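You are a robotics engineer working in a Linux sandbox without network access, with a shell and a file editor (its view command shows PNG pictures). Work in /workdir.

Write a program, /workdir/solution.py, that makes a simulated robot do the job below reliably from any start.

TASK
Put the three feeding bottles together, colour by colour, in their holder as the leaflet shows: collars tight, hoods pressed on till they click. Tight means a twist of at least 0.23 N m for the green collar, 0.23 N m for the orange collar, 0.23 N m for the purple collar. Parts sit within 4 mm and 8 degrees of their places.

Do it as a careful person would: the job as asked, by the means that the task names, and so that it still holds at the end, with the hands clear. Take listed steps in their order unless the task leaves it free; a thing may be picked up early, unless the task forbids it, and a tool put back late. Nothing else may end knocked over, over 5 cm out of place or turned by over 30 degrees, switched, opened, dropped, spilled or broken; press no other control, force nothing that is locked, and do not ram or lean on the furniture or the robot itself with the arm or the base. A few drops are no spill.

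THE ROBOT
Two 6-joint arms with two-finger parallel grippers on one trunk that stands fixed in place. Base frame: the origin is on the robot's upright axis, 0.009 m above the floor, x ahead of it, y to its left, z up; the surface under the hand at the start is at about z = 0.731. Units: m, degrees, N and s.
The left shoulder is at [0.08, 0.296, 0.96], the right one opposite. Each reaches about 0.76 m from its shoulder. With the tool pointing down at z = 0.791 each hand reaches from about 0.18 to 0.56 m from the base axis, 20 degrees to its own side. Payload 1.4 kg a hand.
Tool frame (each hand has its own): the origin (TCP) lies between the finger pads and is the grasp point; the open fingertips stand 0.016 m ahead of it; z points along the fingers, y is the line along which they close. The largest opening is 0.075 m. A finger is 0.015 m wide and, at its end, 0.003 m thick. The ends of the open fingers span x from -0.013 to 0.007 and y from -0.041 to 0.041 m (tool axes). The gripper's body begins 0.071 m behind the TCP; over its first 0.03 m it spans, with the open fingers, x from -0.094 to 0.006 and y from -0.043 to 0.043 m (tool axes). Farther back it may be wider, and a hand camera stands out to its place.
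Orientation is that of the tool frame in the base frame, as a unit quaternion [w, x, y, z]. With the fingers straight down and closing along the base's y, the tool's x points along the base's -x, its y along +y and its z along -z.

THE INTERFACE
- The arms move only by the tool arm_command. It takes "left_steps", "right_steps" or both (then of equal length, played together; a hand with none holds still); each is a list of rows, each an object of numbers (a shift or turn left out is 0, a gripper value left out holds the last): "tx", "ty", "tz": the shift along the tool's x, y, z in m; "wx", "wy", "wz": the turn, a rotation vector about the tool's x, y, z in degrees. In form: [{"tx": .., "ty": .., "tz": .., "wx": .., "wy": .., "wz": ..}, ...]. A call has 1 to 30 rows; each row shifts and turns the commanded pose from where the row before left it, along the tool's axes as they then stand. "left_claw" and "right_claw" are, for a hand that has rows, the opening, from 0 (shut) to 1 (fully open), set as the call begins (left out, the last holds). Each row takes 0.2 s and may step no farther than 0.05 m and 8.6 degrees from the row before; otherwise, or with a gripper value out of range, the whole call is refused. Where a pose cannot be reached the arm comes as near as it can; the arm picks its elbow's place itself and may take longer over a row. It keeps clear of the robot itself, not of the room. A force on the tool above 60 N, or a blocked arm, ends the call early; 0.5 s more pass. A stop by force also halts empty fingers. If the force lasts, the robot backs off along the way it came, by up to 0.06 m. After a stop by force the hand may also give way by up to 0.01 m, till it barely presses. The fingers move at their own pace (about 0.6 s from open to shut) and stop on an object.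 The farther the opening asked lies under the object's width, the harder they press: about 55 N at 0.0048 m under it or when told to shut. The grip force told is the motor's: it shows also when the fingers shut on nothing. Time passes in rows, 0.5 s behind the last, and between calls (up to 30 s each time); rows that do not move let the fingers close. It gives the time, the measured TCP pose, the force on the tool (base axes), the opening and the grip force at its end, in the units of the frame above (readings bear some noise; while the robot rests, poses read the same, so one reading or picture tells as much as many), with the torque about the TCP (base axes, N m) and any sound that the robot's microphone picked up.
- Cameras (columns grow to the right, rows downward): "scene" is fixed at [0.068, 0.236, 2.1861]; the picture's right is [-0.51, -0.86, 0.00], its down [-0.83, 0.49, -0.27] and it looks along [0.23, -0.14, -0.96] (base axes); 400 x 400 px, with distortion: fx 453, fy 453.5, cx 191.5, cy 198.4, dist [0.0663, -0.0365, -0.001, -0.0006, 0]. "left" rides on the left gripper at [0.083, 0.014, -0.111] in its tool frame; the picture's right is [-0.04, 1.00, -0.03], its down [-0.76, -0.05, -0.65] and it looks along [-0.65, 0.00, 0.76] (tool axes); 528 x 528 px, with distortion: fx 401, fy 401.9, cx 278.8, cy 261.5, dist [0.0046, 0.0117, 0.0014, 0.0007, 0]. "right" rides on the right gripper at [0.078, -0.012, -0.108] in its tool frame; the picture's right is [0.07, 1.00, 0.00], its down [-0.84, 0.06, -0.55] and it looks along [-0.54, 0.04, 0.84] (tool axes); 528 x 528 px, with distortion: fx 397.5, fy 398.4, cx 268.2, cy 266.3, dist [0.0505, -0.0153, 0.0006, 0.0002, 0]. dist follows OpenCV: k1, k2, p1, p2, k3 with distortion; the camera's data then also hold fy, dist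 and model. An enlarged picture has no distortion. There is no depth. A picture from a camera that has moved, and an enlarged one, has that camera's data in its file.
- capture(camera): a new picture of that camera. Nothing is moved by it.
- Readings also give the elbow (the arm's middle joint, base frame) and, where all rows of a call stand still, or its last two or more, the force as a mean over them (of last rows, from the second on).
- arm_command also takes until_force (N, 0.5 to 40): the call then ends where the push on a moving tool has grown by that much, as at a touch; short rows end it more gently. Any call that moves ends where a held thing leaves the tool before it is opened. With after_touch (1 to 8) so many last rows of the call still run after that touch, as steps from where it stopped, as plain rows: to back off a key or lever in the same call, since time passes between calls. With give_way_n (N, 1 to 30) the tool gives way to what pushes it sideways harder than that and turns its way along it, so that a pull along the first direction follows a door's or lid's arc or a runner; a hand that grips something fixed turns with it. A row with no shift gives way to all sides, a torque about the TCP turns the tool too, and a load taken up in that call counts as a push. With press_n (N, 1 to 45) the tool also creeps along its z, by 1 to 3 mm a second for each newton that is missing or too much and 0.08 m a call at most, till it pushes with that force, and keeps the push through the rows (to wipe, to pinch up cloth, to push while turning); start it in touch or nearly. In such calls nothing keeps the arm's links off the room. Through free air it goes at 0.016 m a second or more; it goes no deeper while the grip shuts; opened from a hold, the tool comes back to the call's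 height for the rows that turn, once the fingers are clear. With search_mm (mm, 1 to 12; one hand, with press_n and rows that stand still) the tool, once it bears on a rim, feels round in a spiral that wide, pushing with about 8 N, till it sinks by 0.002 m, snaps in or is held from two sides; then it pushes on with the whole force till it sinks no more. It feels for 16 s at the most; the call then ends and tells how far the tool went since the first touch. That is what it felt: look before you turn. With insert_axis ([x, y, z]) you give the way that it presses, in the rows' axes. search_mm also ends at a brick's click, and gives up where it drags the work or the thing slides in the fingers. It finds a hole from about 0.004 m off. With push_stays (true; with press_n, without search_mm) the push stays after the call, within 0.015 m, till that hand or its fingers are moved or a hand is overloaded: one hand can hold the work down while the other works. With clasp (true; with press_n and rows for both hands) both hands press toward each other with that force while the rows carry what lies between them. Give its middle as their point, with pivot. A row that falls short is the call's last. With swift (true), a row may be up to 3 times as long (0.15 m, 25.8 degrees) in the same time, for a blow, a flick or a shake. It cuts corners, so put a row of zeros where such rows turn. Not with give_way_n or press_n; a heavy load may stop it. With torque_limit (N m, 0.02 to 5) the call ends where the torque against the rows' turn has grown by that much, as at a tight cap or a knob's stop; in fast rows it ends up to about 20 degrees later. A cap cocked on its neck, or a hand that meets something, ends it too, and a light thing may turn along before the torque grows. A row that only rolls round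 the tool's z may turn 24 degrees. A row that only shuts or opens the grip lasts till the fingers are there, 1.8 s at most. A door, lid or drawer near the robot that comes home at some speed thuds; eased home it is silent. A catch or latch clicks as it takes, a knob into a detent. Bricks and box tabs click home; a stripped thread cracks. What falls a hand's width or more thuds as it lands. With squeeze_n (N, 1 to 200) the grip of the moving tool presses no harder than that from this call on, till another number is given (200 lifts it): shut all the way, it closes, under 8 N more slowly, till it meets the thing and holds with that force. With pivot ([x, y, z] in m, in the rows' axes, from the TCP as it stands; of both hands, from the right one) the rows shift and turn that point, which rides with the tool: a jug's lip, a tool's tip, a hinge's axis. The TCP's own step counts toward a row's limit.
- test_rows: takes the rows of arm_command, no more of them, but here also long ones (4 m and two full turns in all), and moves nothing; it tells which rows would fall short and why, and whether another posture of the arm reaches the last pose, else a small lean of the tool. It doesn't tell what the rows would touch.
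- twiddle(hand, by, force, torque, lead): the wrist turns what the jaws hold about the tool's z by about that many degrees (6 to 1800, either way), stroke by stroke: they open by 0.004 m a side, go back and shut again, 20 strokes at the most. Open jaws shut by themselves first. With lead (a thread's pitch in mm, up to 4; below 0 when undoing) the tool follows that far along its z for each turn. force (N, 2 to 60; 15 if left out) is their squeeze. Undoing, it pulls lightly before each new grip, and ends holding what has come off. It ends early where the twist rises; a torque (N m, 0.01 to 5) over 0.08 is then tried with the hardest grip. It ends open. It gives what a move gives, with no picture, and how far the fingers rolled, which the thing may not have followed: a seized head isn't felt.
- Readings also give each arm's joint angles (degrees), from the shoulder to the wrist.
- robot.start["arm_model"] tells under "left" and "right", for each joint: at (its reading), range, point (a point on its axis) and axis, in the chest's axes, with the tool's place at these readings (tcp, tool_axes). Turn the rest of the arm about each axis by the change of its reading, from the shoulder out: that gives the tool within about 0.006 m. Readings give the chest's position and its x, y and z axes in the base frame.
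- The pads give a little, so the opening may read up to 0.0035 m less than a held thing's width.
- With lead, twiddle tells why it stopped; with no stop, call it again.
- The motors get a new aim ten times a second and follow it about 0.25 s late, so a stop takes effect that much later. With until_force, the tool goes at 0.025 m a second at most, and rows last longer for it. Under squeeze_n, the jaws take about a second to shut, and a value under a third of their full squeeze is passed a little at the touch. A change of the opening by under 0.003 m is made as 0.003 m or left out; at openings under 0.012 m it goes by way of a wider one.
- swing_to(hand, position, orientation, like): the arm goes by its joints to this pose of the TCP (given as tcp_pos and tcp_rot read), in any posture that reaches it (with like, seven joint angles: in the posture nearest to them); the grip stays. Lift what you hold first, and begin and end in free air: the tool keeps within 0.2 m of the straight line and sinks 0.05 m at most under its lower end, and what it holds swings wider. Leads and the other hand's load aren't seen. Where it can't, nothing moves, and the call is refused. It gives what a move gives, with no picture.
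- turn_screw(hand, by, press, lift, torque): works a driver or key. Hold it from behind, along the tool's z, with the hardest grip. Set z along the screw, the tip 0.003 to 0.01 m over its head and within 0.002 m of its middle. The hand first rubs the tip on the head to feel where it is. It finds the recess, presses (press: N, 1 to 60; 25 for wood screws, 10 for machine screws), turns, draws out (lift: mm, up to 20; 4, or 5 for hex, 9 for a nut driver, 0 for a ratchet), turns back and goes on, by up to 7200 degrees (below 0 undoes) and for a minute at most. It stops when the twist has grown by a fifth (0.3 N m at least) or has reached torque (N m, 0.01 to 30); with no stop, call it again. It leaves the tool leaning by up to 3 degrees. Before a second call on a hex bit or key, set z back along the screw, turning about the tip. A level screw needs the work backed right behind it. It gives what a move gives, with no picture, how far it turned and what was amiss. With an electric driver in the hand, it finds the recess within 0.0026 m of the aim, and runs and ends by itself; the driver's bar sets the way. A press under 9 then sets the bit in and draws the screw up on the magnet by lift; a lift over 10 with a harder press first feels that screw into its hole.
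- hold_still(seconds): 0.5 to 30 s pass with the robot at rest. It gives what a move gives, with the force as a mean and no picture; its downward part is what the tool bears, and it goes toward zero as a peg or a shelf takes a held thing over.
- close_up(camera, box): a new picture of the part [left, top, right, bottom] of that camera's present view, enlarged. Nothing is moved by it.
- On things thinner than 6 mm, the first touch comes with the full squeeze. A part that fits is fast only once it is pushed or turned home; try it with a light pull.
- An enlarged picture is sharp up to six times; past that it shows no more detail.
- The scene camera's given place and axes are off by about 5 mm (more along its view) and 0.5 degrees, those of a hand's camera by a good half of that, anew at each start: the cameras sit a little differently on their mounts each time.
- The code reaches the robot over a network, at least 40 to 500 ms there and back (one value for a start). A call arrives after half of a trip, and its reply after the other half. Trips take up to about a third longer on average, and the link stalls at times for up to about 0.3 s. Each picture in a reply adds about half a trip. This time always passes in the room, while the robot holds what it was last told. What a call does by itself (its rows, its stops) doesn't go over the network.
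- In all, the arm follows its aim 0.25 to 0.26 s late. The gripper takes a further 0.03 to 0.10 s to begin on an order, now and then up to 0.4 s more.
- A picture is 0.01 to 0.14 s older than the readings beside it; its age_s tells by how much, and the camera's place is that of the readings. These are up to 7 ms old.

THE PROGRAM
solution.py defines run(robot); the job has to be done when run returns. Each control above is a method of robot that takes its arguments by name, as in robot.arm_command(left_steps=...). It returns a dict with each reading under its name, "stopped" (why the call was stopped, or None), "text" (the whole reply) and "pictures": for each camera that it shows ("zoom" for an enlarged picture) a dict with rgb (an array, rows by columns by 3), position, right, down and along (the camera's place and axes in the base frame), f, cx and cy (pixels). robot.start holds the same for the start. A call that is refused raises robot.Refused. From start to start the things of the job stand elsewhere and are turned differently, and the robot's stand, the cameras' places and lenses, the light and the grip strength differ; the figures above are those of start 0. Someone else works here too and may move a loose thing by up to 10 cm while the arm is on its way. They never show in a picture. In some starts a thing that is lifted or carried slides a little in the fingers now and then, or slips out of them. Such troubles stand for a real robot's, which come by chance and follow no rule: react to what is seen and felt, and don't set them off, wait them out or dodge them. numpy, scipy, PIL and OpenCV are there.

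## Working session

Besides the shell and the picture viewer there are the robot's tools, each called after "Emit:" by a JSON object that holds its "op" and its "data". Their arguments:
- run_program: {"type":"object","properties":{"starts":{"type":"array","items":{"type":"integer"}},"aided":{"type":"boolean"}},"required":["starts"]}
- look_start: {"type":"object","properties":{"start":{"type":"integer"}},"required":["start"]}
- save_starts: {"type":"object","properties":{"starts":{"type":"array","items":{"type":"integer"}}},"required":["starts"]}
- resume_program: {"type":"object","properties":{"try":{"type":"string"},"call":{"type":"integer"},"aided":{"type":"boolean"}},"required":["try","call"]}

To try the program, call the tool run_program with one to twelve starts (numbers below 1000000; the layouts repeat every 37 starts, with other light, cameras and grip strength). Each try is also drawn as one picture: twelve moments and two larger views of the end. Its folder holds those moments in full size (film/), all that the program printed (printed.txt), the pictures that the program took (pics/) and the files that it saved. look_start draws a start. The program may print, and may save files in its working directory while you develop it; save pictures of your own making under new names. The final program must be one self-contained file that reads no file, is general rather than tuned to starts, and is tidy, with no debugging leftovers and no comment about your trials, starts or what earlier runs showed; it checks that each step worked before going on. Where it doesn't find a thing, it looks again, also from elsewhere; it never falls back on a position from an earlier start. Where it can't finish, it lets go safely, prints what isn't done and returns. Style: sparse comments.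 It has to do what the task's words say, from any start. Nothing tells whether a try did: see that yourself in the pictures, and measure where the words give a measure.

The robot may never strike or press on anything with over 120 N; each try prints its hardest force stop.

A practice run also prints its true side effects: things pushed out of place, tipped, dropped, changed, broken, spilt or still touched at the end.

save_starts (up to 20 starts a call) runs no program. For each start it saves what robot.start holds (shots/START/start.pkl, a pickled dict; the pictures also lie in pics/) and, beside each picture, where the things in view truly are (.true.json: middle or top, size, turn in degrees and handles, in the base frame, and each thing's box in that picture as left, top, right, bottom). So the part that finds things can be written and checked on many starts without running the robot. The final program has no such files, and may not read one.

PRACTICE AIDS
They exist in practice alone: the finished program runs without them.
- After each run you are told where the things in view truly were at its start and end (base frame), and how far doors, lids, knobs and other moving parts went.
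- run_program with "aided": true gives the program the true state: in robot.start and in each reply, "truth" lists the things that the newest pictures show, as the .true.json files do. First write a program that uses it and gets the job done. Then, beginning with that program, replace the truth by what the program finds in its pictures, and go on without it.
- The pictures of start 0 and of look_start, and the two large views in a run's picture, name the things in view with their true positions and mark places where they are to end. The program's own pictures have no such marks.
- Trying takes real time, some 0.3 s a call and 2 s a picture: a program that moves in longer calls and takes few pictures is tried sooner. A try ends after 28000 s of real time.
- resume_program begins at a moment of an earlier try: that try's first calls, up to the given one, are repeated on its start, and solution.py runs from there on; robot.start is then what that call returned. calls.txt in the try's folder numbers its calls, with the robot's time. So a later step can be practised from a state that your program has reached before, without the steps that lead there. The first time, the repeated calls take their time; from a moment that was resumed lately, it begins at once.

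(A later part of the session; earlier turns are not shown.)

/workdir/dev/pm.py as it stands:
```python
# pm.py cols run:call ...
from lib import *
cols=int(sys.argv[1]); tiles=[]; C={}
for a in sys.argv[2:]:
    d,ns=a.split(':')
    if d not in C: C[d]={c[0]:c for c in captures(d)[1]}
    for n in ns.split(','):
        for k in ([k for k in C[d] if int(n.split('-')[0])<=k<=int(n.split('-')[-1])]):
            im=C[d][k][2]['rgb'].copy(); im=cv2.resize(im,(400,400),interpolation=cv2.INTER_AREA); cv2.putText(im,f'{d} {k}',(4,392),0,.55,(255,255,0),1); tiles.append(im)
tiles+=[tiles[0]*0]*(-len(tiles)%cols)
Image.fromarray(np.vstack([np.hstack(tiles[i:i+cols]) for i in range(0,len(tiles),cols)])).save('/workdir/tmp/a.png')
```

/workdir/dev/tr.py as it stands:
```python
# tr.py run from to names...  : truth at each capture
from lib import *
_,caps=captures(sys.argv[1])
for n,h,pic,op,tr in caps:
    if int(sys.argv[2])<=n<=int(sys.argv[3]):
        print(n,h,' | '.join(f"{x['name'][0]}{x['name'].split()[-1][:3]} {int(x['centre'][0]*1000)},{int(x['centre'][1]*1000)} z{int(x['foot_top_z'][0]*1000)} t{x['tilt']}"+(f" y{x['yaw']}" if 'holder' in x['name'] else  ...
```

View /workdir/tmp/a.png

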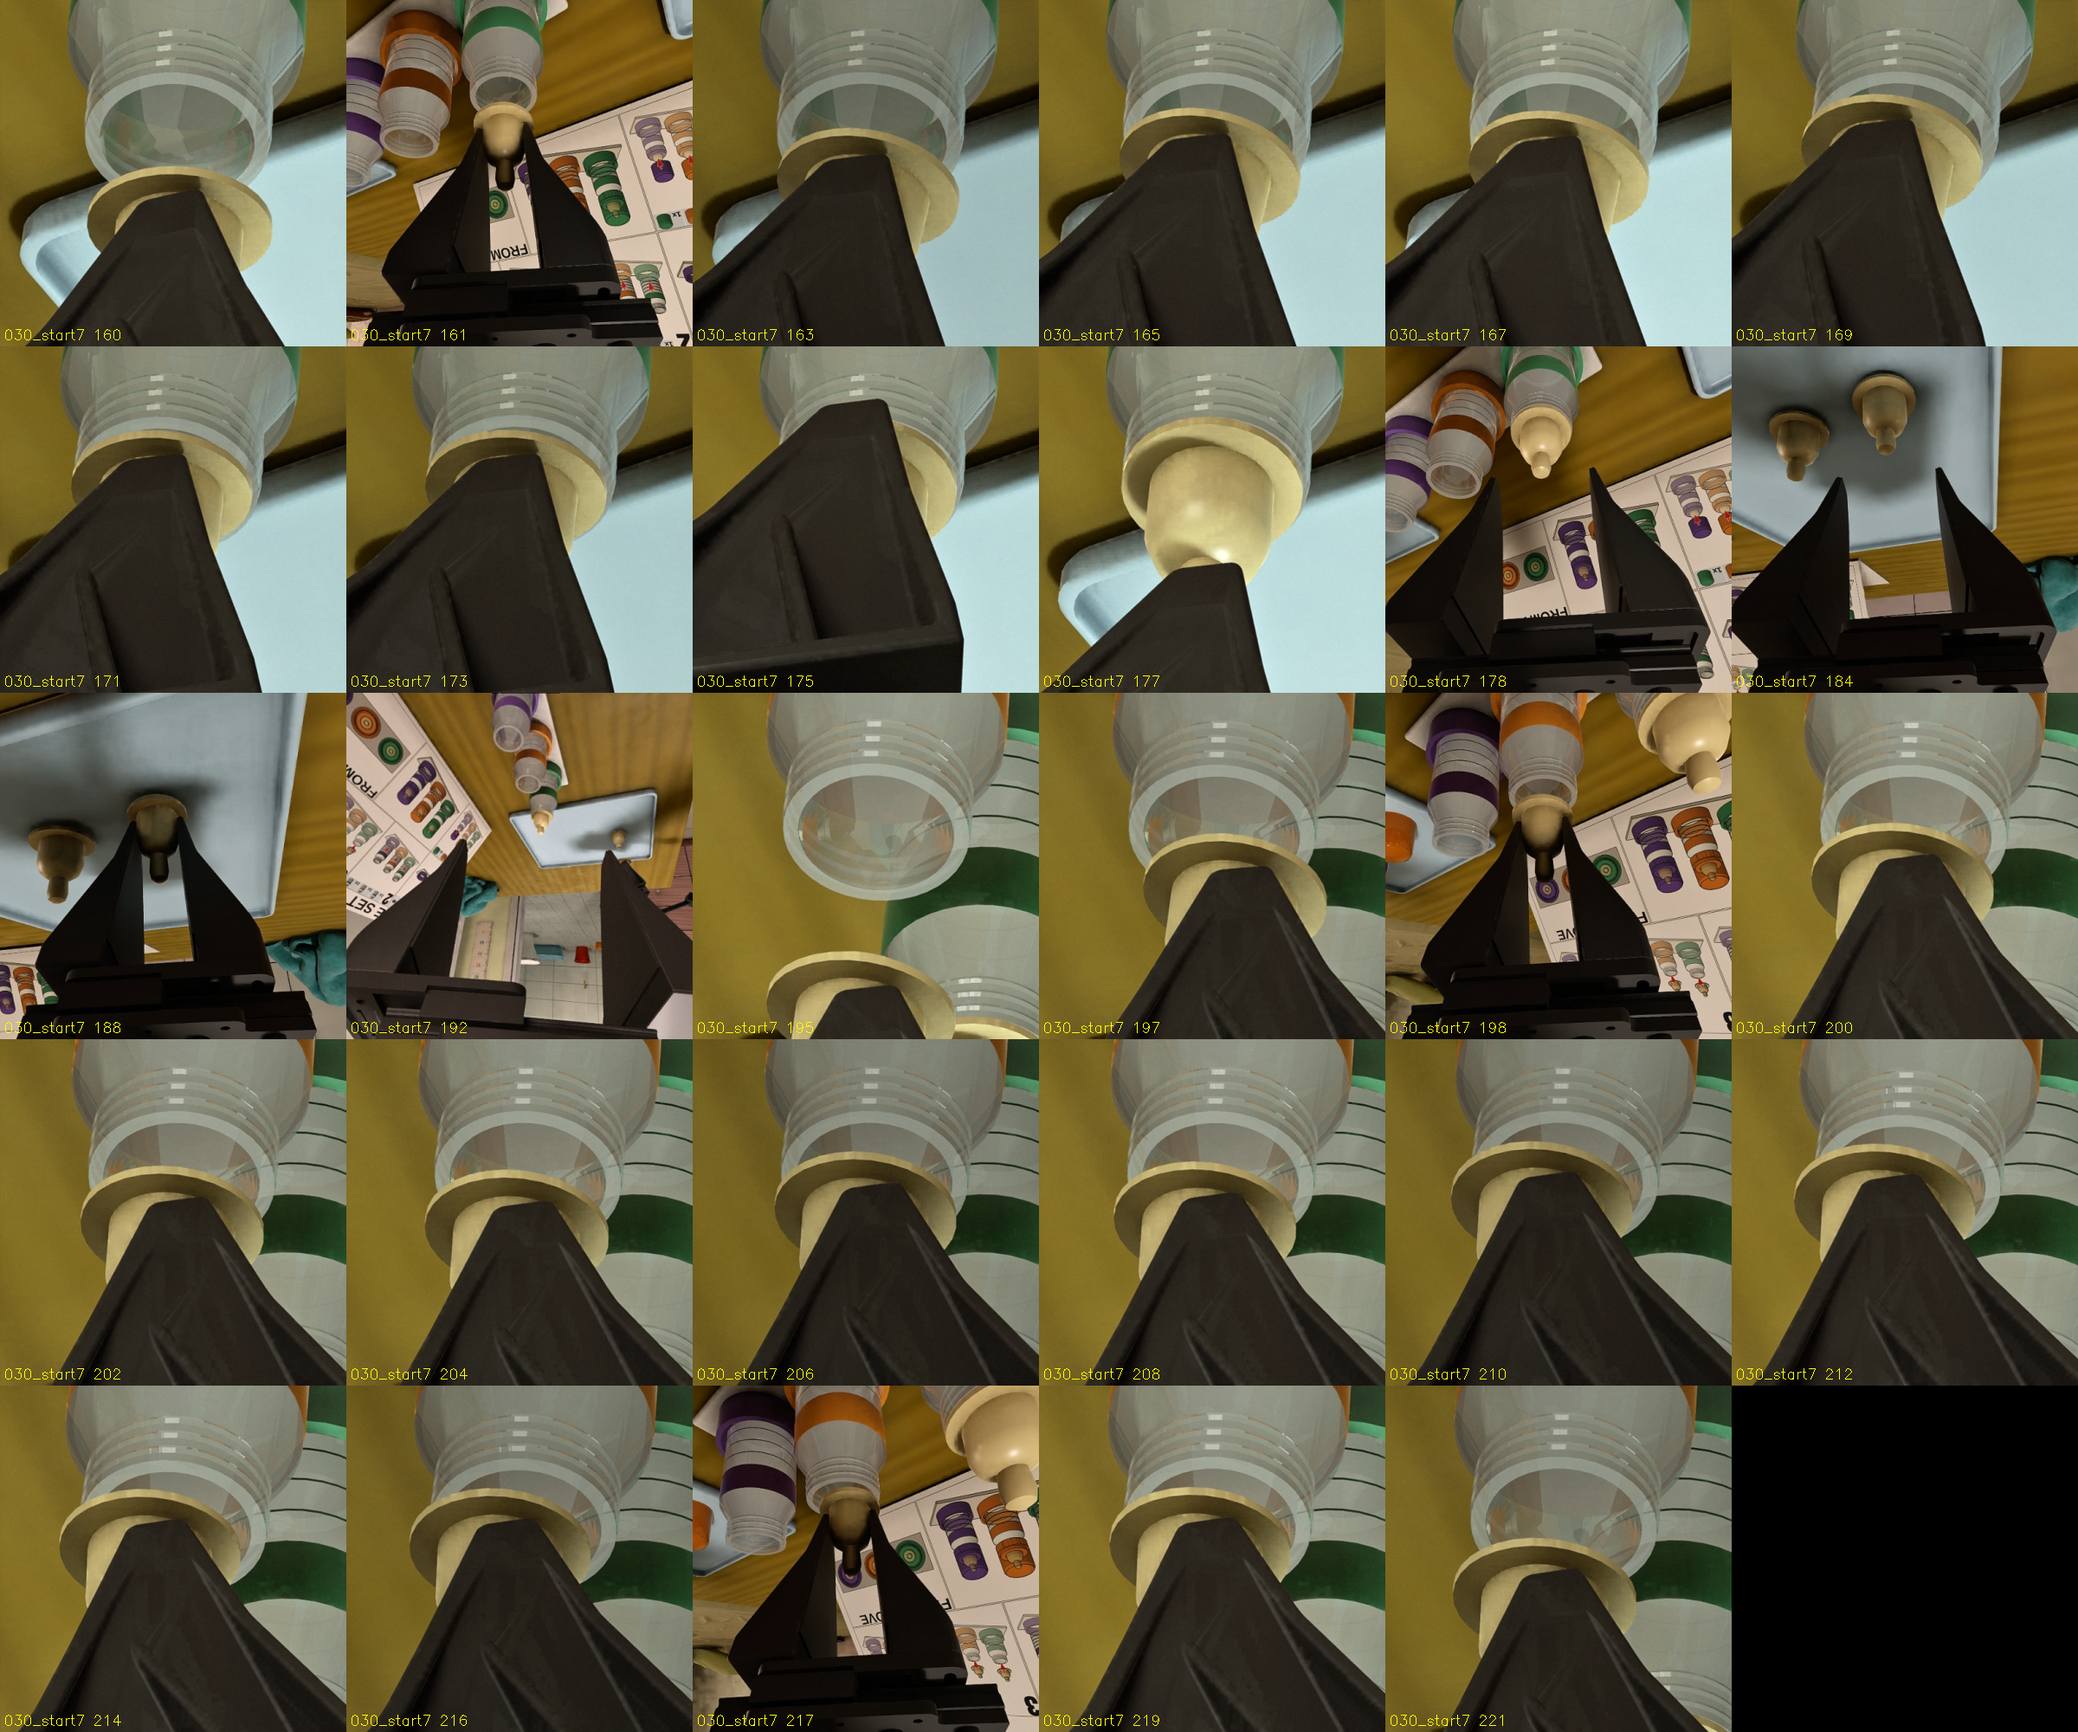

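```bash
cd /workdir; for r in 20 36; do ./L 026_start$r | grep -B3 "TROUBLE.*where it was" | cut -c1-190; done; cd dev; python3 tr.py 026_start20 100 122 "orange feed"; python3 tr.py 026_start20 539 700 "green hood" | uniq -f2; python3 tr.py 026_start36 540 570 "green hood" | uniq -f2; cd ..; for r in runs/02[56]_*; do ./L ${r#runs/} | grep "held" | awk -v r=$r '{print r,$0}'; done | grep -B1 "search" | cut -c6-130
```

```text
[110 213.5] hover left orange bottle [0.515 0.451 0.741] 0.0 [18.2 47.1 70.2 48.7 0.1 -0.5]
[114 220.4] view ob:0.00!1.0 [0. 0. 0. 0. 0. 0.]
[117 222.9] view pb:0.59/0.2 gr:0.68/0.2 ob:0.00!1.0 [0.14 0.04 0.01 -0.02 0.05 0.01]
[117 222.9] TROUBLE the orange bottle isnt where it was
--
[567 1392.4] hover left green hood [0.399 0.188 0.737] 0.0 [-18.4 34.2 110.7 26.3 -0.4 -0.4]
[573 1407.8] view gr:0.68/0.3 pr:0.79/0.3 pb:0.99/0.2 gh:0.32!1.0 [-0.02 -0.01 -0. 0.01 0.02 -0.01]
[576 1411.2] view ph:0.84/0.2 gr:0.76/0.2 gb:0.85/0.2 cn:0.00!0.0 gc:0.96/0.2 or:0.86/0.3 ob:0.80/0.3 cn:0.00!0.0 oc:0.92/0.2 pr:0.74/0.3 pb:0.69/0.3 cn:0.80/0.4 pc:0.93/0.2 gh:0.33!1.0 [0.0
[576 1411.2] TROUBLE the green hood isnt where it was
--
[681 1607.2] hover left green hood [0.399 0.191 0.735] 0.0 [-18. 34.5 111. 25.7 -0.5 -0.4]
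[687 1622.1] view gr:0.72/0.2 or:0.95/0.2 pr:0.78/0.3 pb:0.96!0.1 gh:0.35!1.0 [0.14 0.01 0.01 0.02 0.03 0.02]
[690 1625.5] view ph:0.84/0.2 gr:0.80/0.2 gb:0.87/0.2 cn:0.00!0.0 gc:1.00/0.2 or:0.92/0.3 ob:0.83/0.3 cn:0.34!0.2 oc:0.95/0.2 pr:0.74/0.3 pb:0.77/0.3 cn:0.78/0.3 pc:0.94/0.2 gh:0.30!1.0 [0.1
[690 1625.5] TROUBLE the green hood isnt where it was
[547 1338.4] hover right green hood [0.514 -0.342 0.745] 1.0 [0.4 40.6 98.2 21.9 -24.3 -49.]
[553 1352.9] view oh:0.73/0.5 gh:0.02!0.9 [0.11 -0. 0. 0.01 0.04 -0.]
[556 1357.0] view oh:0.69/0.2 gh:0.00!1.0 ph:0.68/0.2 [0.06 0.03 0.01 -0. 0.01 -0.01]
[556 1357.0] TROUBLE the green hood isnt where it was
101 left obot 511,450 z740 t0
110 left obot 511,450 z740 t0
114 left obot 418,469 z740 t0
117 left obot 418,469 z740 t0
120 left obot 418,469 z740 t0
539 left ghoo 644,-114 z740 t0
558 right ghoo 394,188 z763 t0
567 right ghoo 395,189 z736 t0
545 left ghoo 514,-339 z746 t0
553 right ghoo 577,-335 z746 t0
026_start0 [170 369.7] held nipple 0.5542 [-0.675 -0.595 0.401] [0.72 -1.08 -0.26]
026_start0 [170 369.7] held search 0.7084 [-0.42 0.12 2.71] [-1.8 8.8 0.7]
026_start0 [194 436.6] held nipple 0.5277 [-1.89 -0.16 2.75] [-0.151 0.082 0.071]
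026_start0 [194 436.6] held search 0.7404 [-5.5 -1. 3.] [1.6 -6.4 -0.7]

026_start36 [579 1403.3] held green hood 0.4881 [0.416 -0.426 -0.816] [0.619 0.129 -0.358]
026_start36 [579 1403.3] held search 0.7213 [0.486 -0.39 0.253] [0.5 1.52 -0.29]

026_start7 [129 263.7] held purple bottle 0.2087 [0.675 -0.219 -0.719] [0.262 0.13 -0.183]
026_start7 [129 263.7] held search 0.9787 [4.71 -0.11 4.98] [-0.005 0.492 0.004]
```

```bash
cd /workdir; cat runs/026_start20/printed.txt; ./T 026_start20 576 720 "view\|  T " | cut -c1-150 | head -40; cd dev; python3 pm.py 3 026_start20:567,573,576
```

```text
the orange bottle isn't where it was
the green hood isn't where it was
the green hood isn't where it was
the purple hood doesn't go down into its place
[576 1411.2] TROUBLE the green hood isnt where it was
[576 1411.2] CHECKPOINT trouble
[579 1414.6] hunt green hood 1 []
[579 1414.6] T hood [0.395, 0.189] z0.736 yaw-158.0 tilt0 hood [0.587, -0.058] z0.74 yaw100.0 tilt0 hood [0.579, 0.022] z0.74 yaw-15.0 tilt0 
[579 1414.6] hunt green hood 13 []
[579 1414.6] T hood [0.395, 0.189] z0.736 yaw-158.0 tilt0 hood [0.587, -0.058] z0.74 yaw100.0 tilt0 hood [0.579, 0.022] z0.74 yaw-15.0 tilt0 
[582 1421.4] hunt green hood 1 []
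[582 1421.4] T hood [0.395, 0.189] z0.736 yaw-158.0 tilt0 hood [0.587, -0.058] z0.74 yaw100.0 tilt0 hood [0.579, 0.022] z0.74 yaw-15.0 tilt0 
[582 1421.4] hunt green hood 13 []
[582 1421.4] T hood [0.395, 0.189] z0.736 yaw-158.0 tilt0 hood [0.587, -0.058] z0.74 yaw100.0 tilt0 hood [0.579, 0.022] z0.74 yaw-15.0 tilt0 
[585 1430.0] hunt green hood 1 []
[585 1430.0] T hood [0.395, 0.189] z0.736 yaw-158.0 tilt0 hood [0.587, -0.058] z0.74 yaw100.0 tilt0 hood [0.579, 0.022] z0.74 yaw-15.0 tilt0 
[585 1430.0] hunt green hood 13 []
[585 1430.0] T hood [0.395, 0.189] z0.736 yaw-158.0 tilt0 hood [0.587, -0.058] z0.74 yaw100.0 tilt0 hood [0.579, 0.022] z0.74 yaw-15.0 tilt0 
[588 1436.9] hunt green hood 1 [(np.float64(0.57), array([0.398, 0.191, 0.741]))]
[588 1436.9] T hood [0.395, 0.189] z0.736 yaw-158.0 tilt0 hood [0.587, -0.058] z0.74 yaw100.0 tilt0 hood [0.579, 0.022] z0.74 yaw-15.0 tilt0 
[591 1441.7] examine green hood 0.3403 1.0 [0.401 0.182 0.727] [0.018 0.038 0.999]
[591 1441.7] hunt green hood 13 [(np.float64(0.56), array([0.398, 0.191, 0.779])), (np.float64(0.51), array([0.427, 0.181, 0.72]))]
[591 1441.7] T hood [0.395, 0.189] z0.736 yaw-158.0 tilt0 hood [0.587, -0.058] z0.74 yaw100.0 tilt0 hood [0.579, 0.022] z0.74 yaw-15.0 tilt0 
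[594 1446.4] examine green hood 0.3817 1.0 [0.401 0.184 0.767] [0.018 -0.011 -1.]
[597 1452.4] examine green hood 0.5605 1.0 [0.398 0.19 0.774] [0.016 0.056 -0.998]
[600 1456.7] examine green hood 0.5353 1.0 [0.401 0.189 0.772] [0.043 0.043 -0.998]
[603 1460.6] examine green hood 0.4857 1.0 [0.399 0.19 0.774] [0.046 -0.011 -0.999]
[606 1464.9] examine green hood 0.3198 1.0 [0.427 0.166 0.719] [-0.985 0.135 0.11]
[609 1469.7] hunt green hood 1 []
[609 1469.7] T hood [0.395, 0.189] z0.736 yaw-158.0 tilt0 hood [0.587, -0.058] z0.74 yaw100.0 tilt0 hood [0.579, 0.022] z0.74 yaw-15.0 tilt0 
[609 1469.7] hunt green hood 13 []
[609 1469.7] T hood [0.395, 0.189] z0.736 yaw-158.0 tilt0 hood [0.587, -0.058] z0.74 yaw100.0 tilt0 hood [0.579, 0.022] z0.74 yaw-15.0 tilt0 
[612 1475.7] hunt green hood 1 [(np.float64(0.59), array([0.408, 0.188, 0.725]))]
[612 1475.7] T hood [0.395, 0.189] z0.736 yaw-158.0 tilt0 hood [0.587, -0.058] z0.74 yaw100.0 tilt0 hood [0.579, 0.022] z0.74 yaw-15.0 tilt0 
[615 1479.9] examine green hood 0.3583 1.0 [0.401 0.185 0.728] [0.004 -0.033 0.999]
[618 1485.9] examine green hood 0.4746 1.0 [0.428 0.2 0.693] [0.003 -0.047 0.999]
[621 1490.2] examine green hood 0.5476 1.0 [0.405 0.189 0.729] [-0.036 0.013 0.999]
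[624 1494.1] examine green hood 0.4869 1.0 [0.4 0.19 0.737] [-0.024 0.011 1.]
[624 1494.1] hunt green hood 13 [(np.float64(0.64), array([0.407, 0.188, 0.765])), (np.float64(0.58), array([0.384, 0.199, 0.75])), (np.float64(0.56),
[624 1494.1] T hood [0.395, 0.189] z0.736 yaw-158.0 tilt0 hood [0.587, -0.058] z0.74 yaw100.0 tilt0 hood [0.579, 0.022] z0.74 yaw-15.0 tilt0 
[627 1500.4] examine green hood 0.3971 1.0 [0.402 0.182 0.764] [-0.024 -0.026 -0.999]
[630 1506.6] examine green hood 0.5193 1.0 [0.399 0.19 0.774] [0.048 0.061 -0.997]
[633 1510.8] examine green hood 0.5752 1.0 [0.403 0.19 0.769] [0.03 -0.01 -0.999]
[636 1514.7] examine green hood 0.4532 1.0 [0.399 0.19 0.776] [0.037 -0.014 -0.999]
```

View /workdir/tmp/a.png

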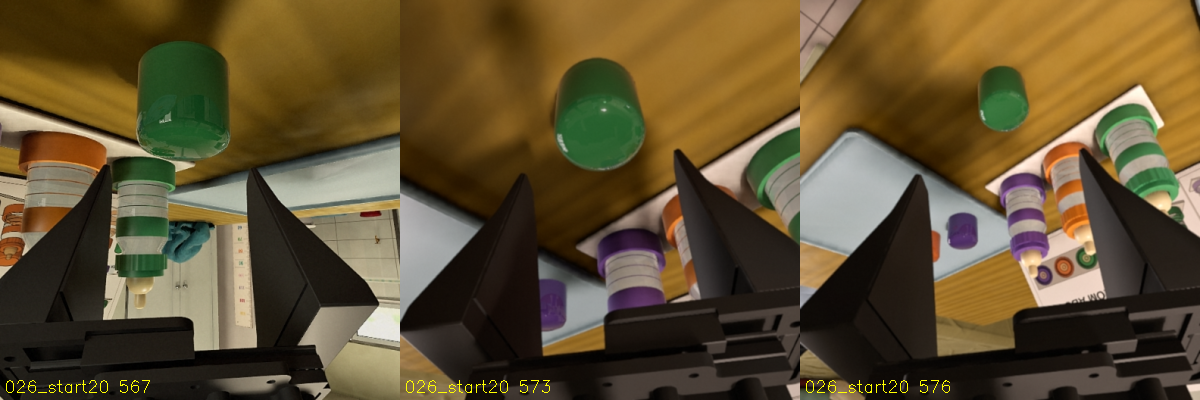

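```bash
cd /workdir; wc -l src/*; cat build.sh; cat src/a_geometry.py
```

```text
  123 src/a_geometry.py
  298 src/b_vision.py
  277 src/c_world.py
  180 src/d_arm.py
  263 src/e_look.py
  361 src/f_job.py
 1502 total
#!/bin/bash
# ./build.sh final | dev [experiment.py]
cd /workdir
if [ "$1" = final ]; then cat src/*.py | grep -v '#DEV' > solution.py
else cat src/*.py dev/hooks.py $2 > solution.py; fi
python3 -m py_compile solution.py
"""Assembles three feeding bottles in their holder: bottles, nipples, collars, hoods."""
import copy

import cv2
import numpy as np
from scipy.ndimage import gaussian_filter1d, uniform_filter1d
from scipy.spatial.transform import Rotation

DEG = np.pi / 180
UP = np.array([0.0, 0.0, 1.0])
COLOURS = ("green", "orange", "purple")


class Trouble(Exception):
    """A step did not work."""


# ---------------------------------------------------------------- geometry

def unit(v):
    return v / np.maximum(np.linalg.norm(v, axis=-1, keepdims=True), 1e-12)


def rot(v):
    return cv2.Rodrigues(np.asarray(v, float))[0]


def rotvec(R):
    return Rotation.from_matrix(R).as_rotvec()


def pose(p=(0, 0, 0), R=np.eye(3)):
    T = np.eye(4)
    T[:3, :3], T[:3, 3] = R, p
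    return T


def inv(T):
    return pose(-T[:3, :3].T @ T[:3, 3], T[:3, :3].T)


def apply(T, X):
    return np.asarray(X) @ T[:3, :3].T + T[:3, 3]


def turned(T, w, about):
    """T turned by the rotation vector w about a point."""
    return pose(about - rot(w) @ about, rot(w)) @ T


def swing(a, b):
    """The shortest rotation vector that takes direction a to b."""
    c = np.cross(a, b)
    n = np.linalg.norm(c)
    if n < 1e-9:
        return np.zeros(3) if a @ b > 0 else np.pi * unit(np.cross(a, [1, 0.3, 0]))
    return c / n * np.arctan2(n, a @ b)


def flat(a, b):
    return np.hypot(a[0] - b[0], a[1] - b[1])


# ---------------------------------------------------------------- kinematics

FLIP = np.diag([-1.0, 1.0, -1.0])
LINKS = np.array([[0, 0, 0], [0.02, 0, 0], [0, 0, 0.264], [0.245, 0, 0.06], [0, 0, -0.074], [0, 0, 0]])
AXES = np.eye(3)[[2, 1, 1, 1, 0, 2]]
ZERO = np.array([0, 0, 90, 90, 0, 0]) * DEG
TOOL = pose([-0.044, 0, -0.1663], FLIP)
LOW = np.array([-120, -60, 35, -85, -85, -115]) * DEG
HIGH = np.array([120, 110, 160, 86, 85, 115]) * DEG


def chain(base, q):
    """The tool pose, and a point and the direction of each joint's axis."""
    T, points, axes = pose(base), [], []
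    for link, axis, angle in zip(LINKS, AXES, q - ZERO):
        T = T @ pose(link, rot(axis * angle))
        points.append(T[:3, 3])
        axes.append(T[:3, :3] @ axis)
    return T @ TOOL, np.array(points), np.array(axes)


def inverse(base, T):
    """Joint angles for one or many tool poses."""
    W = T @ inv(TOOL)
    x, y, z = np.moveaxis(W[..., :3, 3] - base, -1, 0)
    yaw = np.arctan2(y, x)
    c, s = np.cos(yaw)[..., None], np.sin(yaw)[..., None]
    out, side = c * W[..., 0, :3] + s * W[..., 1, :3], c * W[..., 1, :3] - s * W[..., 0, :3]
    pitch = np.arctan2(out[..., 2], W[..., 2, 2])
    r = np.hypot(x, y) - LINKS[1, 0] - LINKS[4, 2] * np.sin(pitch)
    z = z - LINKS[4, 2] * np.cos(pitch)
    a, b = LINKS[2, 2], np.linalg.norm(LINKS[3])
    bend = np.arccos(np.clip((r * r + z * z - a * a - b * b) / (2 * a * b), -1, 1))
    shoulder = np.arctan2(r, z) - np.arctan2(b * np.sin(bend), a + b * np.cos(bend))
    elbow = bend + np.arctan2(LINKS[3, 2], LINKS[3, 0])
    return np.stack([yaw, shoulder, elbow, pitch + np.pi - shoulder - elbow,
                     -np.arcsin(np.clip(side[..., 2], -1, 1)), np.arctan2(side[..., 0], side[..., 1])], -1)


def slack(q):
    return np.minimum(q - LOW, HIGH - q).min(-1)


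def jacobian(base, q):
    T, points, axes = chain(base, q)
    return np.vstack([np.cross(axes, T[:3, 3] - points).T, axes.T])


def gravity_torque(base, q):
    T, points, axes = chain(base, q)
    centres = np.vstack([(points[:-1] + points[1:]) / 2, apply(T, [-0.035, 0, -0.095])])
    weights = np.triu(np.ones((6, 6))) * [0, 12, 9, 4.5, 4, 6]
    return -np.cross(axes, weights @ centres - weights.sum(1)[:, None] * points)[:, 2]


def attitude(heading, tilt, roll=0.0):
    """Fingers down, leaning forward by tilt toward the heading; they close level if roll is 0."""
    return rot(UP * heading) @ rot([0, -tilt, 0]) @ FLIP @ rot(UP * roll)
```

```bash
cd /workdir; cat src/b_vision.py
```

```text
# ---------------------------------------------------------------- outlines in pictures

class Shape:
    """A solid of revolution at nominal size; its profile (radius, height in mm) runs up the outside."""

    def __init__(self, profile, painted=None, creases=()):
        self.p = p = np.array(profile, float) / 1000
        self.radius, self.height = p.max(0)
        self.middle = UP * self.height / 2
        self.solid = cv2.fillPoly(np.zeros((600, 200), np.uint8), [np.int32(np.round(p * 5000 + [0, 10]))], 1)
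        self.d = d = unit(np.diff(p, axis=0))
        self.n = n = d[:, ::-1] * [1, -1]
        faces = np.arange(len(d))
        self.paint = np.isin(faces, faces if painted is None else painted)
        self.painted = UP * (p[:-1, 1] + p[1:, 1])[self.paint].mean() / 2
        self.crease = np.isin(faces, creases)
        self.convex = (n * np.roll(d, 1, 0)).sum(1) > 0.01
        counts = np.maximum(1, np.linalg.norm(np.diff(p, axis=0), axis=1) / 0.002).astype(int)
        self.along = np.concatenate([i + (np.arange(m) + 0.5) / m for i, m in enumerate(counts)])
        self.around = np.array([(i, a) for i in faces[1:]
                                for a in np.linspace(0, 2 * np.pi, int(p[i, 0] * 3000), endpoint=False)])

    def depth(self, R):
        """How far the lowest point lies under the middle in the attitude R."""
        return (self.p[:, 0] * np.hypot(*R[:2, 2]) - (self.p[:, 1] - self.height / 2) * R[2, 2]).max()

    def inside(self, X):
        return self.solid[np.clip(X[..., 2] * 5000 + 10.5, 0, 599).astype(int),
                          np.clip(np.hypot(X[..., 0], X[..., 1]) * 5000 + 0.5, 0, 199).astype(int)] > 0

    def blocks(self, X, D):
        return self.inside(X + np.arange(0.001, 0.08, 0.001)[:, None, None] * D).any(0)

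    @staticmethod
    def spun(rz, angle):
        return np.c_[rz[:, 0] * np.cos(angle), rz[:, 0] * np.sin(angle), rz[:, 1]]

    def points(self, at, angle):
        return self.spun(np.array([np.interp(at, np.arange(len(self.p)), v) for v in self.p.T]).T, angle)

    def outline(self, eye):
        """Visible edge points, their outward normals across the view, and which of them bound the colour."""
        rho, n = np.hypot(*eye[:2]), self.n
        k = n[:, 1] * (eye[2] - self.p[:-1, 1]) - n[:, 0] * self.p[:-1, 0]
        flank = np.repeat(self.along[(np.abs(k) < n[:, 0] * rho)[self.along.astype(int)]], 2)
        f = flank.astype(int)
        fa = np.arccos(-k[f] / n[f, 0] / rho) * (-1) ** np.arange(len(f))
        i, a = self.around[:, 0].astype(int), self.around[:, 1]
        below, above = (n[j, 0] * rho * np.cos(a) + k[j] > 0 for j in (i - 1, i))
        rim = (below != above) & self.convex[i]
        border = (below & above) * (1 * self.paint[i - 1] - self.paint[i])
        keep = rim | (border != 0) | (below & above & self.crease[i])
        paint = np.r_[self.paint[f], (rim & self.paint[i - below] | (border != 0))[keep]]
        i, border = i[keep], np.r_[0 * f, border[keep]]
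        at, a = np.r_[flank, i], np.r_[fa, a[keep]] + np.arctan2(eye[1], eye[0])
        X = self.points(at, a)
        N = self.spun(np.r_[n[f], unit(n[i - 1] + n[i])], a)
        D = unit(eye - X)
        M = unit(np.cross(D, np.r_[self.spun(self.d[f], a[:len(f)]), np.cross(UP, X[len(f):])]))
        M *= np.sign(np.where(border, M[:, 2] * border, (M * N).sum(1)))[:, None]
        shown = ~self.blocks(X + 0.0005 * N, D)
        paint &= (border != 0) | ~self.blocks(X + 0.0012 * M, -D)
        self.last = np.c_[at, a][shown]  #DEV
        return X[shown], M[shown], paint[shown]

    def skin(self, eye):
        """Points spread over the visible coloured surface, and the area that each shows."""
        at = self.along[self.paint[self.along.astype(int)]]
        at, a = np.repeat(at, 12), np.arange(12 * len(at)) * 0.53
        X, N = self.points(at, a), self.spun(self.n[at.astype(int)], a)
        area = (unit(eye - X) * N).sum(1) * np.hypot(X[:, 0], X[:, 1])
        shown = (area > 0) & ~self.blocks(X + 0.0005 * N, unit(eye - X))
        return X[shown], area[shown]


SHAPES = {
    "ring": Shape([(28, 0), (32, 0), (32, 22), (30.5, 22), (25.5, 19), (25.5, 0), (28, 0)], creases=(2, 4)),
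    "bottle": Shape([(0, 0), (23.2, 0), (25, 1.8), (25, 54), (25, 71.9), (25, 73.7), (19.1, 84.2), (19.1, 100),
                     (15.9, 100), (15.9, 85), (0, 85)], painted=(3,), creases=(8,)),
    "nipple": Shape([(0, 0), (13, 0), (13, 4), (18.5, 4), (18.5, 6), (12.8, 6), (12.8, 17), (12.2, 21), (10.5, 24.4),
                     (7.9, 26.8), (5, 27.8), (5.6, 35), (4.8, 39.8), (0, 41.4)]),
    "collar": Shape([(22, 0), (24.2, 0), (24.2, 14.4), (21.5, 14.4), (21.5, 20), (13.3, 20), (13.3, 15), (20, 15),
                     (20, 0), (22, 0)], creases=(4, 5, 8)),
    "hood": Shape([(0, 0), (24.05, 0), (24.05, 37.7), (23.7, 39.8), (22.8, 41.6), (20.5, 43.1), (10, 44.7), (0, 45.3)]),
}
KEYS = {"green": (-1, 0.95, 0.05), "orange": (0.9, -0.45, -0.45), "purple": (0.3, -1.25, 0.95),
        "cream": (0.9, 0.4, -1.3), None: (0.33, 0.33, 0.33)}
FINGER = np.array([(0.007, 0, 0.016), (0.007, 0.003, 0.016), (-0.007, 0, 0.016), (-0.007, 0.003, 0.016),
                   (0.008, 0, -0.06), (0.008, 0.025, -0.055), (-0.095, 0, -0.05), (-0.095, 0.025, -0.055)])
FINGERTIP = np.array([0.007, 0.0012, 0.0145])


def keyed(rgb, colour):
    """How strongly pixels show a colour, whatever their brightness."""
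    return np.log(rgb + 12) @ np.float32(KEYS[colour])


def colour_cast(rgb):
    """The tint of the whitest tenth of a picture."""
    px = np.float32(rgb[:400:3, ::3]).reshape(-1, 3)
    px = px[px.max(1) < 250]
    white = px[px.min(1) >= np.percentile(px.min(1), 90)].mean(0) / [0.95, 1, 0.99]
    return np.clip(white / white.mean(), 0.85, 1.15)


def camera_pose(pic):
    return pose(pic["position"], rot(rotvec(np.array([pic["right"], pic["down"], pic["along"]]).T)))


class Match:
    """A shape fitted to a picture: pose T in the camera frame, edge points X and their planes of sight N."""

    def __init__(self, T, X=(), N=(), w=(), quality=0.0, shown=0.0):
        self.T, self.X, self.N, self.w, self.quality, self.shown = T, X, N, w, quality, shown


class Picture:
    """A hand camera's picture. Poses here are in its frame, with lengths divided by the set's scale."""

    def __init__(self, pic, mount, opening, cast):
        self.img = np.float32(pic["rgb"] / cast)
        self.size = np.array(self.img.shape[1::-1])
        self.f = np.array([pic["f"], pic.get("fy", pic["f"])])
        self.c = np.array([pic["cx"], pic["cy"]])
        self.dist = np.array(pic.get("dist", np.zeros(5)), float)
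        self.slopes, self.warp = {}, np.eye(3)
        self.free = np.ones(self.img.shape[:2], np.uint8)
        body = [(x, y, z) for x in (0.004, -0.09) for y in (-0.06, 0.06) for z in (-0.058, -0.1)]
        for part in (body, FINGER + [0, opening / 2, 0], (FINGER + [0, opening / 2, 0]) * [1, -1, 1]):
            cv2.fillConvexPoly(self.free, cv2.convexHull(np.int32(self.project(apply(inv(mount), part)))), 0)
        self.free = cv2.erode(self.free, np.ones((9, 9), np.uint8), borderValue=0)

    def squashed(self, direction, to):
        """The same picture, for fitting a thing that is squashed along a direction."""
        picture = copy.copy(self)
        picture.warp = np.eye(3) + (to - 1) * np.outer(direction, direction)
        return picture

    def project(self, x):
        x = x @ self.warp
        u, v = np.moveaxis(x[..., :2] / np.maximum(x[..., 2:], 1e-3), -1, 0)
        k1, k2, p1, p2, k3 = self.dist
        r = np.minimum(u * u + v * v, 1.3)
        g = 1 + r * (k1 + r * (k2 + r * k3)) + 2 * np.clip(p1 * v + p2 * u, -0.01, 0.01)
        return np.stack([u * g + p2 * r, v * g + p1 * r], -1) * self.f + self.c

    def rays(self, px):
        x = np.c_[(px - self.c) / self.f, np.ones(len(px))]
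        for _ in range(4):
            x[:, :2] += (px - self.project(x)) / self.f / np.diag(self.warp)[:2]
        return unit(x)

    def at(self, image, px):
        u, v = np.clip(np.round(px), 0, self.size - 1).astype(int).T
        return image[v, u]

    def visible(self, shape, T, others=()):
        """The outline less what the fingers, the frame and other things hide, and the share that is left."""
        X, M, paint = shape.outline(inv(T)[:3, 3])
        x, m = apply(T, X), M @ T[:3, :3].T
        ok = self.open_to(x, others)
        self.last = shape.last[ok]  #DEV
        return X[ok], x[ok], m[ok], paint[ok], ok.mean() if len(ok) else 0.0

    def open_to(self, x, others):
        ok = (x[:, 2] > 0.03) & (self.at(self.free, self.project(x)) > 0)
        d, far = unit(x), np.linalg.norm(x, axis=1)
        for shape, T in others:
            c, r = apply(T, shape.middle), np.hypot(shape.radius, shape.height / 2)
            near = ok & (np.linalg.norm(np.cross(d, c), axis=1) < r)
            if near.any():
                t = np.minimum(d[near] @ c + np.arange(-r, r, 0.002)[:, None], far[near] - 0.003)
                ok[near] = ~shape.inside(apply(inv(T), t[..., None] * d[near])).any(0)
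        return ok

    def scores(self, shape, colour, T, reach, others=()):
        """How well the outline fits when shifted by up to reach steps of two pixels."""
        _, x, m, paint, shown = self.visible(shape, T, others)
        colour = colour if paint.sum() >= 12 else None
        if colour not in self.slopes:
            K = cv2.GaussianBlur(keyed(self.img, colour), (0, 0), 2.5 if colour else 1.5)
            g = (np.dstack(np.gradient(K)[::-1]) * -6 * self.free[..., None])[::2, ::2]
            self.slopes[colour] = np.pad(g / (np.linalg.norm(g, axis=2, keepdims=True) + 0.1),
                                         ((80, 80), (80, 80), (0, 0)))
        x, m = (x[paint][::2], m[paint][::2]) if colour else (x[::2], m[::2])
        px = self.project(x)
        total = np.zeros((2 * reach + 1,) * 2, np.float32)
        for (u, v), n in zip(np.round(px / 2).astype(int) + 80, np.float32(unit(self.project(x + 1e-4 * m) - px))):
            across = self.slopes[colour][v - reach:v + reach + 1, u - reach:u + reach + 1] @ n
            total += (np.maximum(across, 0) if colour else 0.8 * np.abs(across)) ** 3
        return total / max(len(x), 20) * min(1, shown / 0.6)

    def shift(self, x, by):
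        """The turn about the camera that shifts the point x in the picture."""
        return pose(R=rot(swing(unit(x), self.rays(self.project(x)[None] + by)[0])))

    def peaks(self, shape, colour, T, reach, others=(), count=1):
        S = self.scores(shape, colour, T, reach, others)
        for _ in range(count):
            _, score, _, where = cv2.minMaxLoc(S)
            cv2.circle(S, where, 8, 0, -1)
            c = apply(T, shape.middle)
            yield score, pose(apply(self.shift(c, 2 * (np.array(where) - reach)), c) - c) @ T

    def edges(self, shape, colour, T, reach, others):
        """For each outline point, the best edge within reach pixels across it."""
        X, x, m, paint, shown = self.visible(shape, T, others)
        if len(X) < 12:
            return None
        px, tangent = self.project(x), unit(np.cross(m, x))
        t = unit(self.project(x + 1e-4 * tangent) - px)
        n = t[:, ::-1] * [-1, 1]
        k = np.arange(-reach - 4, reach + 4.1, 0.5)
        line = px[:, None] + k[:, None] * n[:, None]
        rgb = sum(cv2.remap(self.img, np.float32(line + j * t[:, None]), None, cv2.INTER_LINEAR,
                            borderMode=cv2.BORDER_REPLICATE) for j in (-1, 0, 1)) / 3
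        G = 2 * np.linalg.norm(gaussian_filter1d(rgb, 1.5, axis=1, order=1), axis=2)
        W, own = G / (G + 5), None
        if colour and paint.sum() >= 12:
            K = uniform_filter1d(keyed(rgb, colour), 3, axis=1)
            inner, outer = np.roll(K, 4, 1), np.roll(K, -4, 1)
            own = max(np.median(K[paint].max(1)), 0.2)
            W[paint] *= (np.clip((inner - outer) / 0.2, 0, 1) * np.clip((inner / own - 0.3) / 0.25, 0, 1))[paint]
        W *= (G >= np.roll(G, 1, 1)) & (G > np.roll(G, -1, 1)) & (np.abs(k) <= reach)
        i, j = np.arange(len(W)), np.argmax(W * np.exp(-0.5 * (k / reach) ** 2), 1).clip(1, len(k) - 2)
        a, b, c = G[i, j - 1], G[i, j], G[i, j + 1]
        found = k[j] + np.clip(0.25 * (c - a) / np.maximum(2 * b - a - c, 1e-3), -0.5, 0.5)
        N = unit(np.cross(self.rays(px + found[:, None] * n), tangent))
        return X, N, W[i, j], paint, own, shown

    def misses(self, match, T):
        """Pixel misses of a match's edges at the pose T, and their slopes by shift and turn."""
        x = match.X @ T[:3, :3].T
        per = self.f[0] / np.linalg.norm(x + T[:3, 3], axis=1)
        return (match.N * (x + T[:3, 3])).sum(1) * per, np.c_[match.N, np.cross(x, match.N)] * per[:, None]

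    def fit(self, shape, colour, T, others=(), lean=0.01, reaches=(6, 4, 2.5, 2)):
        """Draws the pose onto the edges; lean is how far the given axis may be off."""
        axis = T[:3, 2]
        for reach in reaches:
            found = self.edges(shape, colour, T, reach, others)
            if found is None:
                return Match(T)
            X, N, strength, paint, own, shown = found
            match = Match(T, X, N, shown=shown)
            match.idx = self.last  #DEV
            for _ in range(4):
                r, J = self.misses(match, T)
                match.w = strength ** 2 / (1 + (r / (0.3 * reach)) ** 2) ** 2
                H, g = normal_equations(J, r, match.w)
                H += np.diag([1e4] * 3 + [lean ** -2] * 3)
                H[3:, 3:] += 1e8 * np.outer(T[:3, 2], T[:3, 2])
                g[3:] += swing(axis, T[:3, 2]) / lean ** 2
                step = -np.linalg.solve(H, g)
                match.T = T = pose(T[:3, 3] + step[:3], rot(step[3:]) @ T[:3, :3])
        good = (np.abs(self.misses(match, T)[0]) < 1.2) & (strength > (0.15 if own else 0.25))
        match.quality = np.average(good, weights=1 + paint)
        if own:
            skin, area = shape.skin(inv(T)[:3, 3])
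            area = area * self.open_to(apply(T, skin), others) + 1e-12
            match.quality *= np.average(keyed(self.at(self.img, self.project(apply(T, skin))), colour) > 0.35 * own,
                                        weights=area)
        else:
            match.quality **= 2
        match.good = good  #DEV
        return match

    def find(self, shape, colour, T, reach, others=(), lean=0.01):
        """The best match within reach pixels of a pose."""
        guesses = [T] + [G for _, G in self.peaks(shape, colour, T, min(int(reach / 2), 78), others, 2)]
        return max((self.fit(shape, colour, G, others, lean) for G in guesses),
                   key=lambda m: m.quality * min(1, m.shown / 0.4))

    def fingertips(self, mount, opening):
        """The shift of the camera on its mount that the two fingertips show, and how surely."""
        dark = np.log(cv2.GaussianBlur(self.img, (0, 0), 0.7).max(2) + 15)
        rays, sure, half = [], [], opening / 2 + FINGERTIP[1]
        for side in (1, -1):
            corners = np.array([(0, 0, 0), (0, -1.2, 0), (0, 1.2, 0), (0, 4, -14), (-12, 3, -14), (-12, -1.2, 0)])
            px = self.project(apply(inv(mount), (FINGERTIP + [0, opening / 2, 0] + corners / 1000) * [1, side, 1]))
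            hull = cv2.convexHull(np.int32((px - px[0] + [14.5, 9.5]) * 8))
            mask = cv2.resize(cv2.fillConvexPoly(np.ones((192, 232), np.float32), hull, 0), (29, 24),
                              interpolation=cv2.INTER_AREA)
            patch = cv2.getRectSubPix(dark, (89, 84), (px[0, 0], px[0, 1] + 2.5))
            S = cv2.matchTemplate(patch, cv2.GaussianBlur(mask, (0, 0), 1), cv2.TM_CCOEFF_NORMED)
            _, score, _, where = cv2.minMaxLoc(cv2.resize(S, None, fx=5, fy=5, interpolation=cv2.INTER_CUBIC))
            rays.append(mount[:3, :3] @ self.rays(px[:1] - 30 + (np.array(where) - 2) / 5)[0])
            sure.append(score)
        far = np.linalg.lstsq(np.c_[rays[0], -rays[1]], [0, 2 * half, 0], rcond=None)[0]
        return FINGERTIP * [1, 0, 1] - mount[:3, 3] - far @ rays / 2, min(sure)


def normal_equations(J, r, w):
    """Of a weighted edge fit, allowing for a blur that swells or shrinks the whole outline a little."""
    mean, total = w @ J, w.sum() + 1 / 0.25 ** 2
    return J.T @ (J * w[:, None]) - np.outer(mean, mean) / total, J.T @ (w * r) - mean * (w @ r) / total
```

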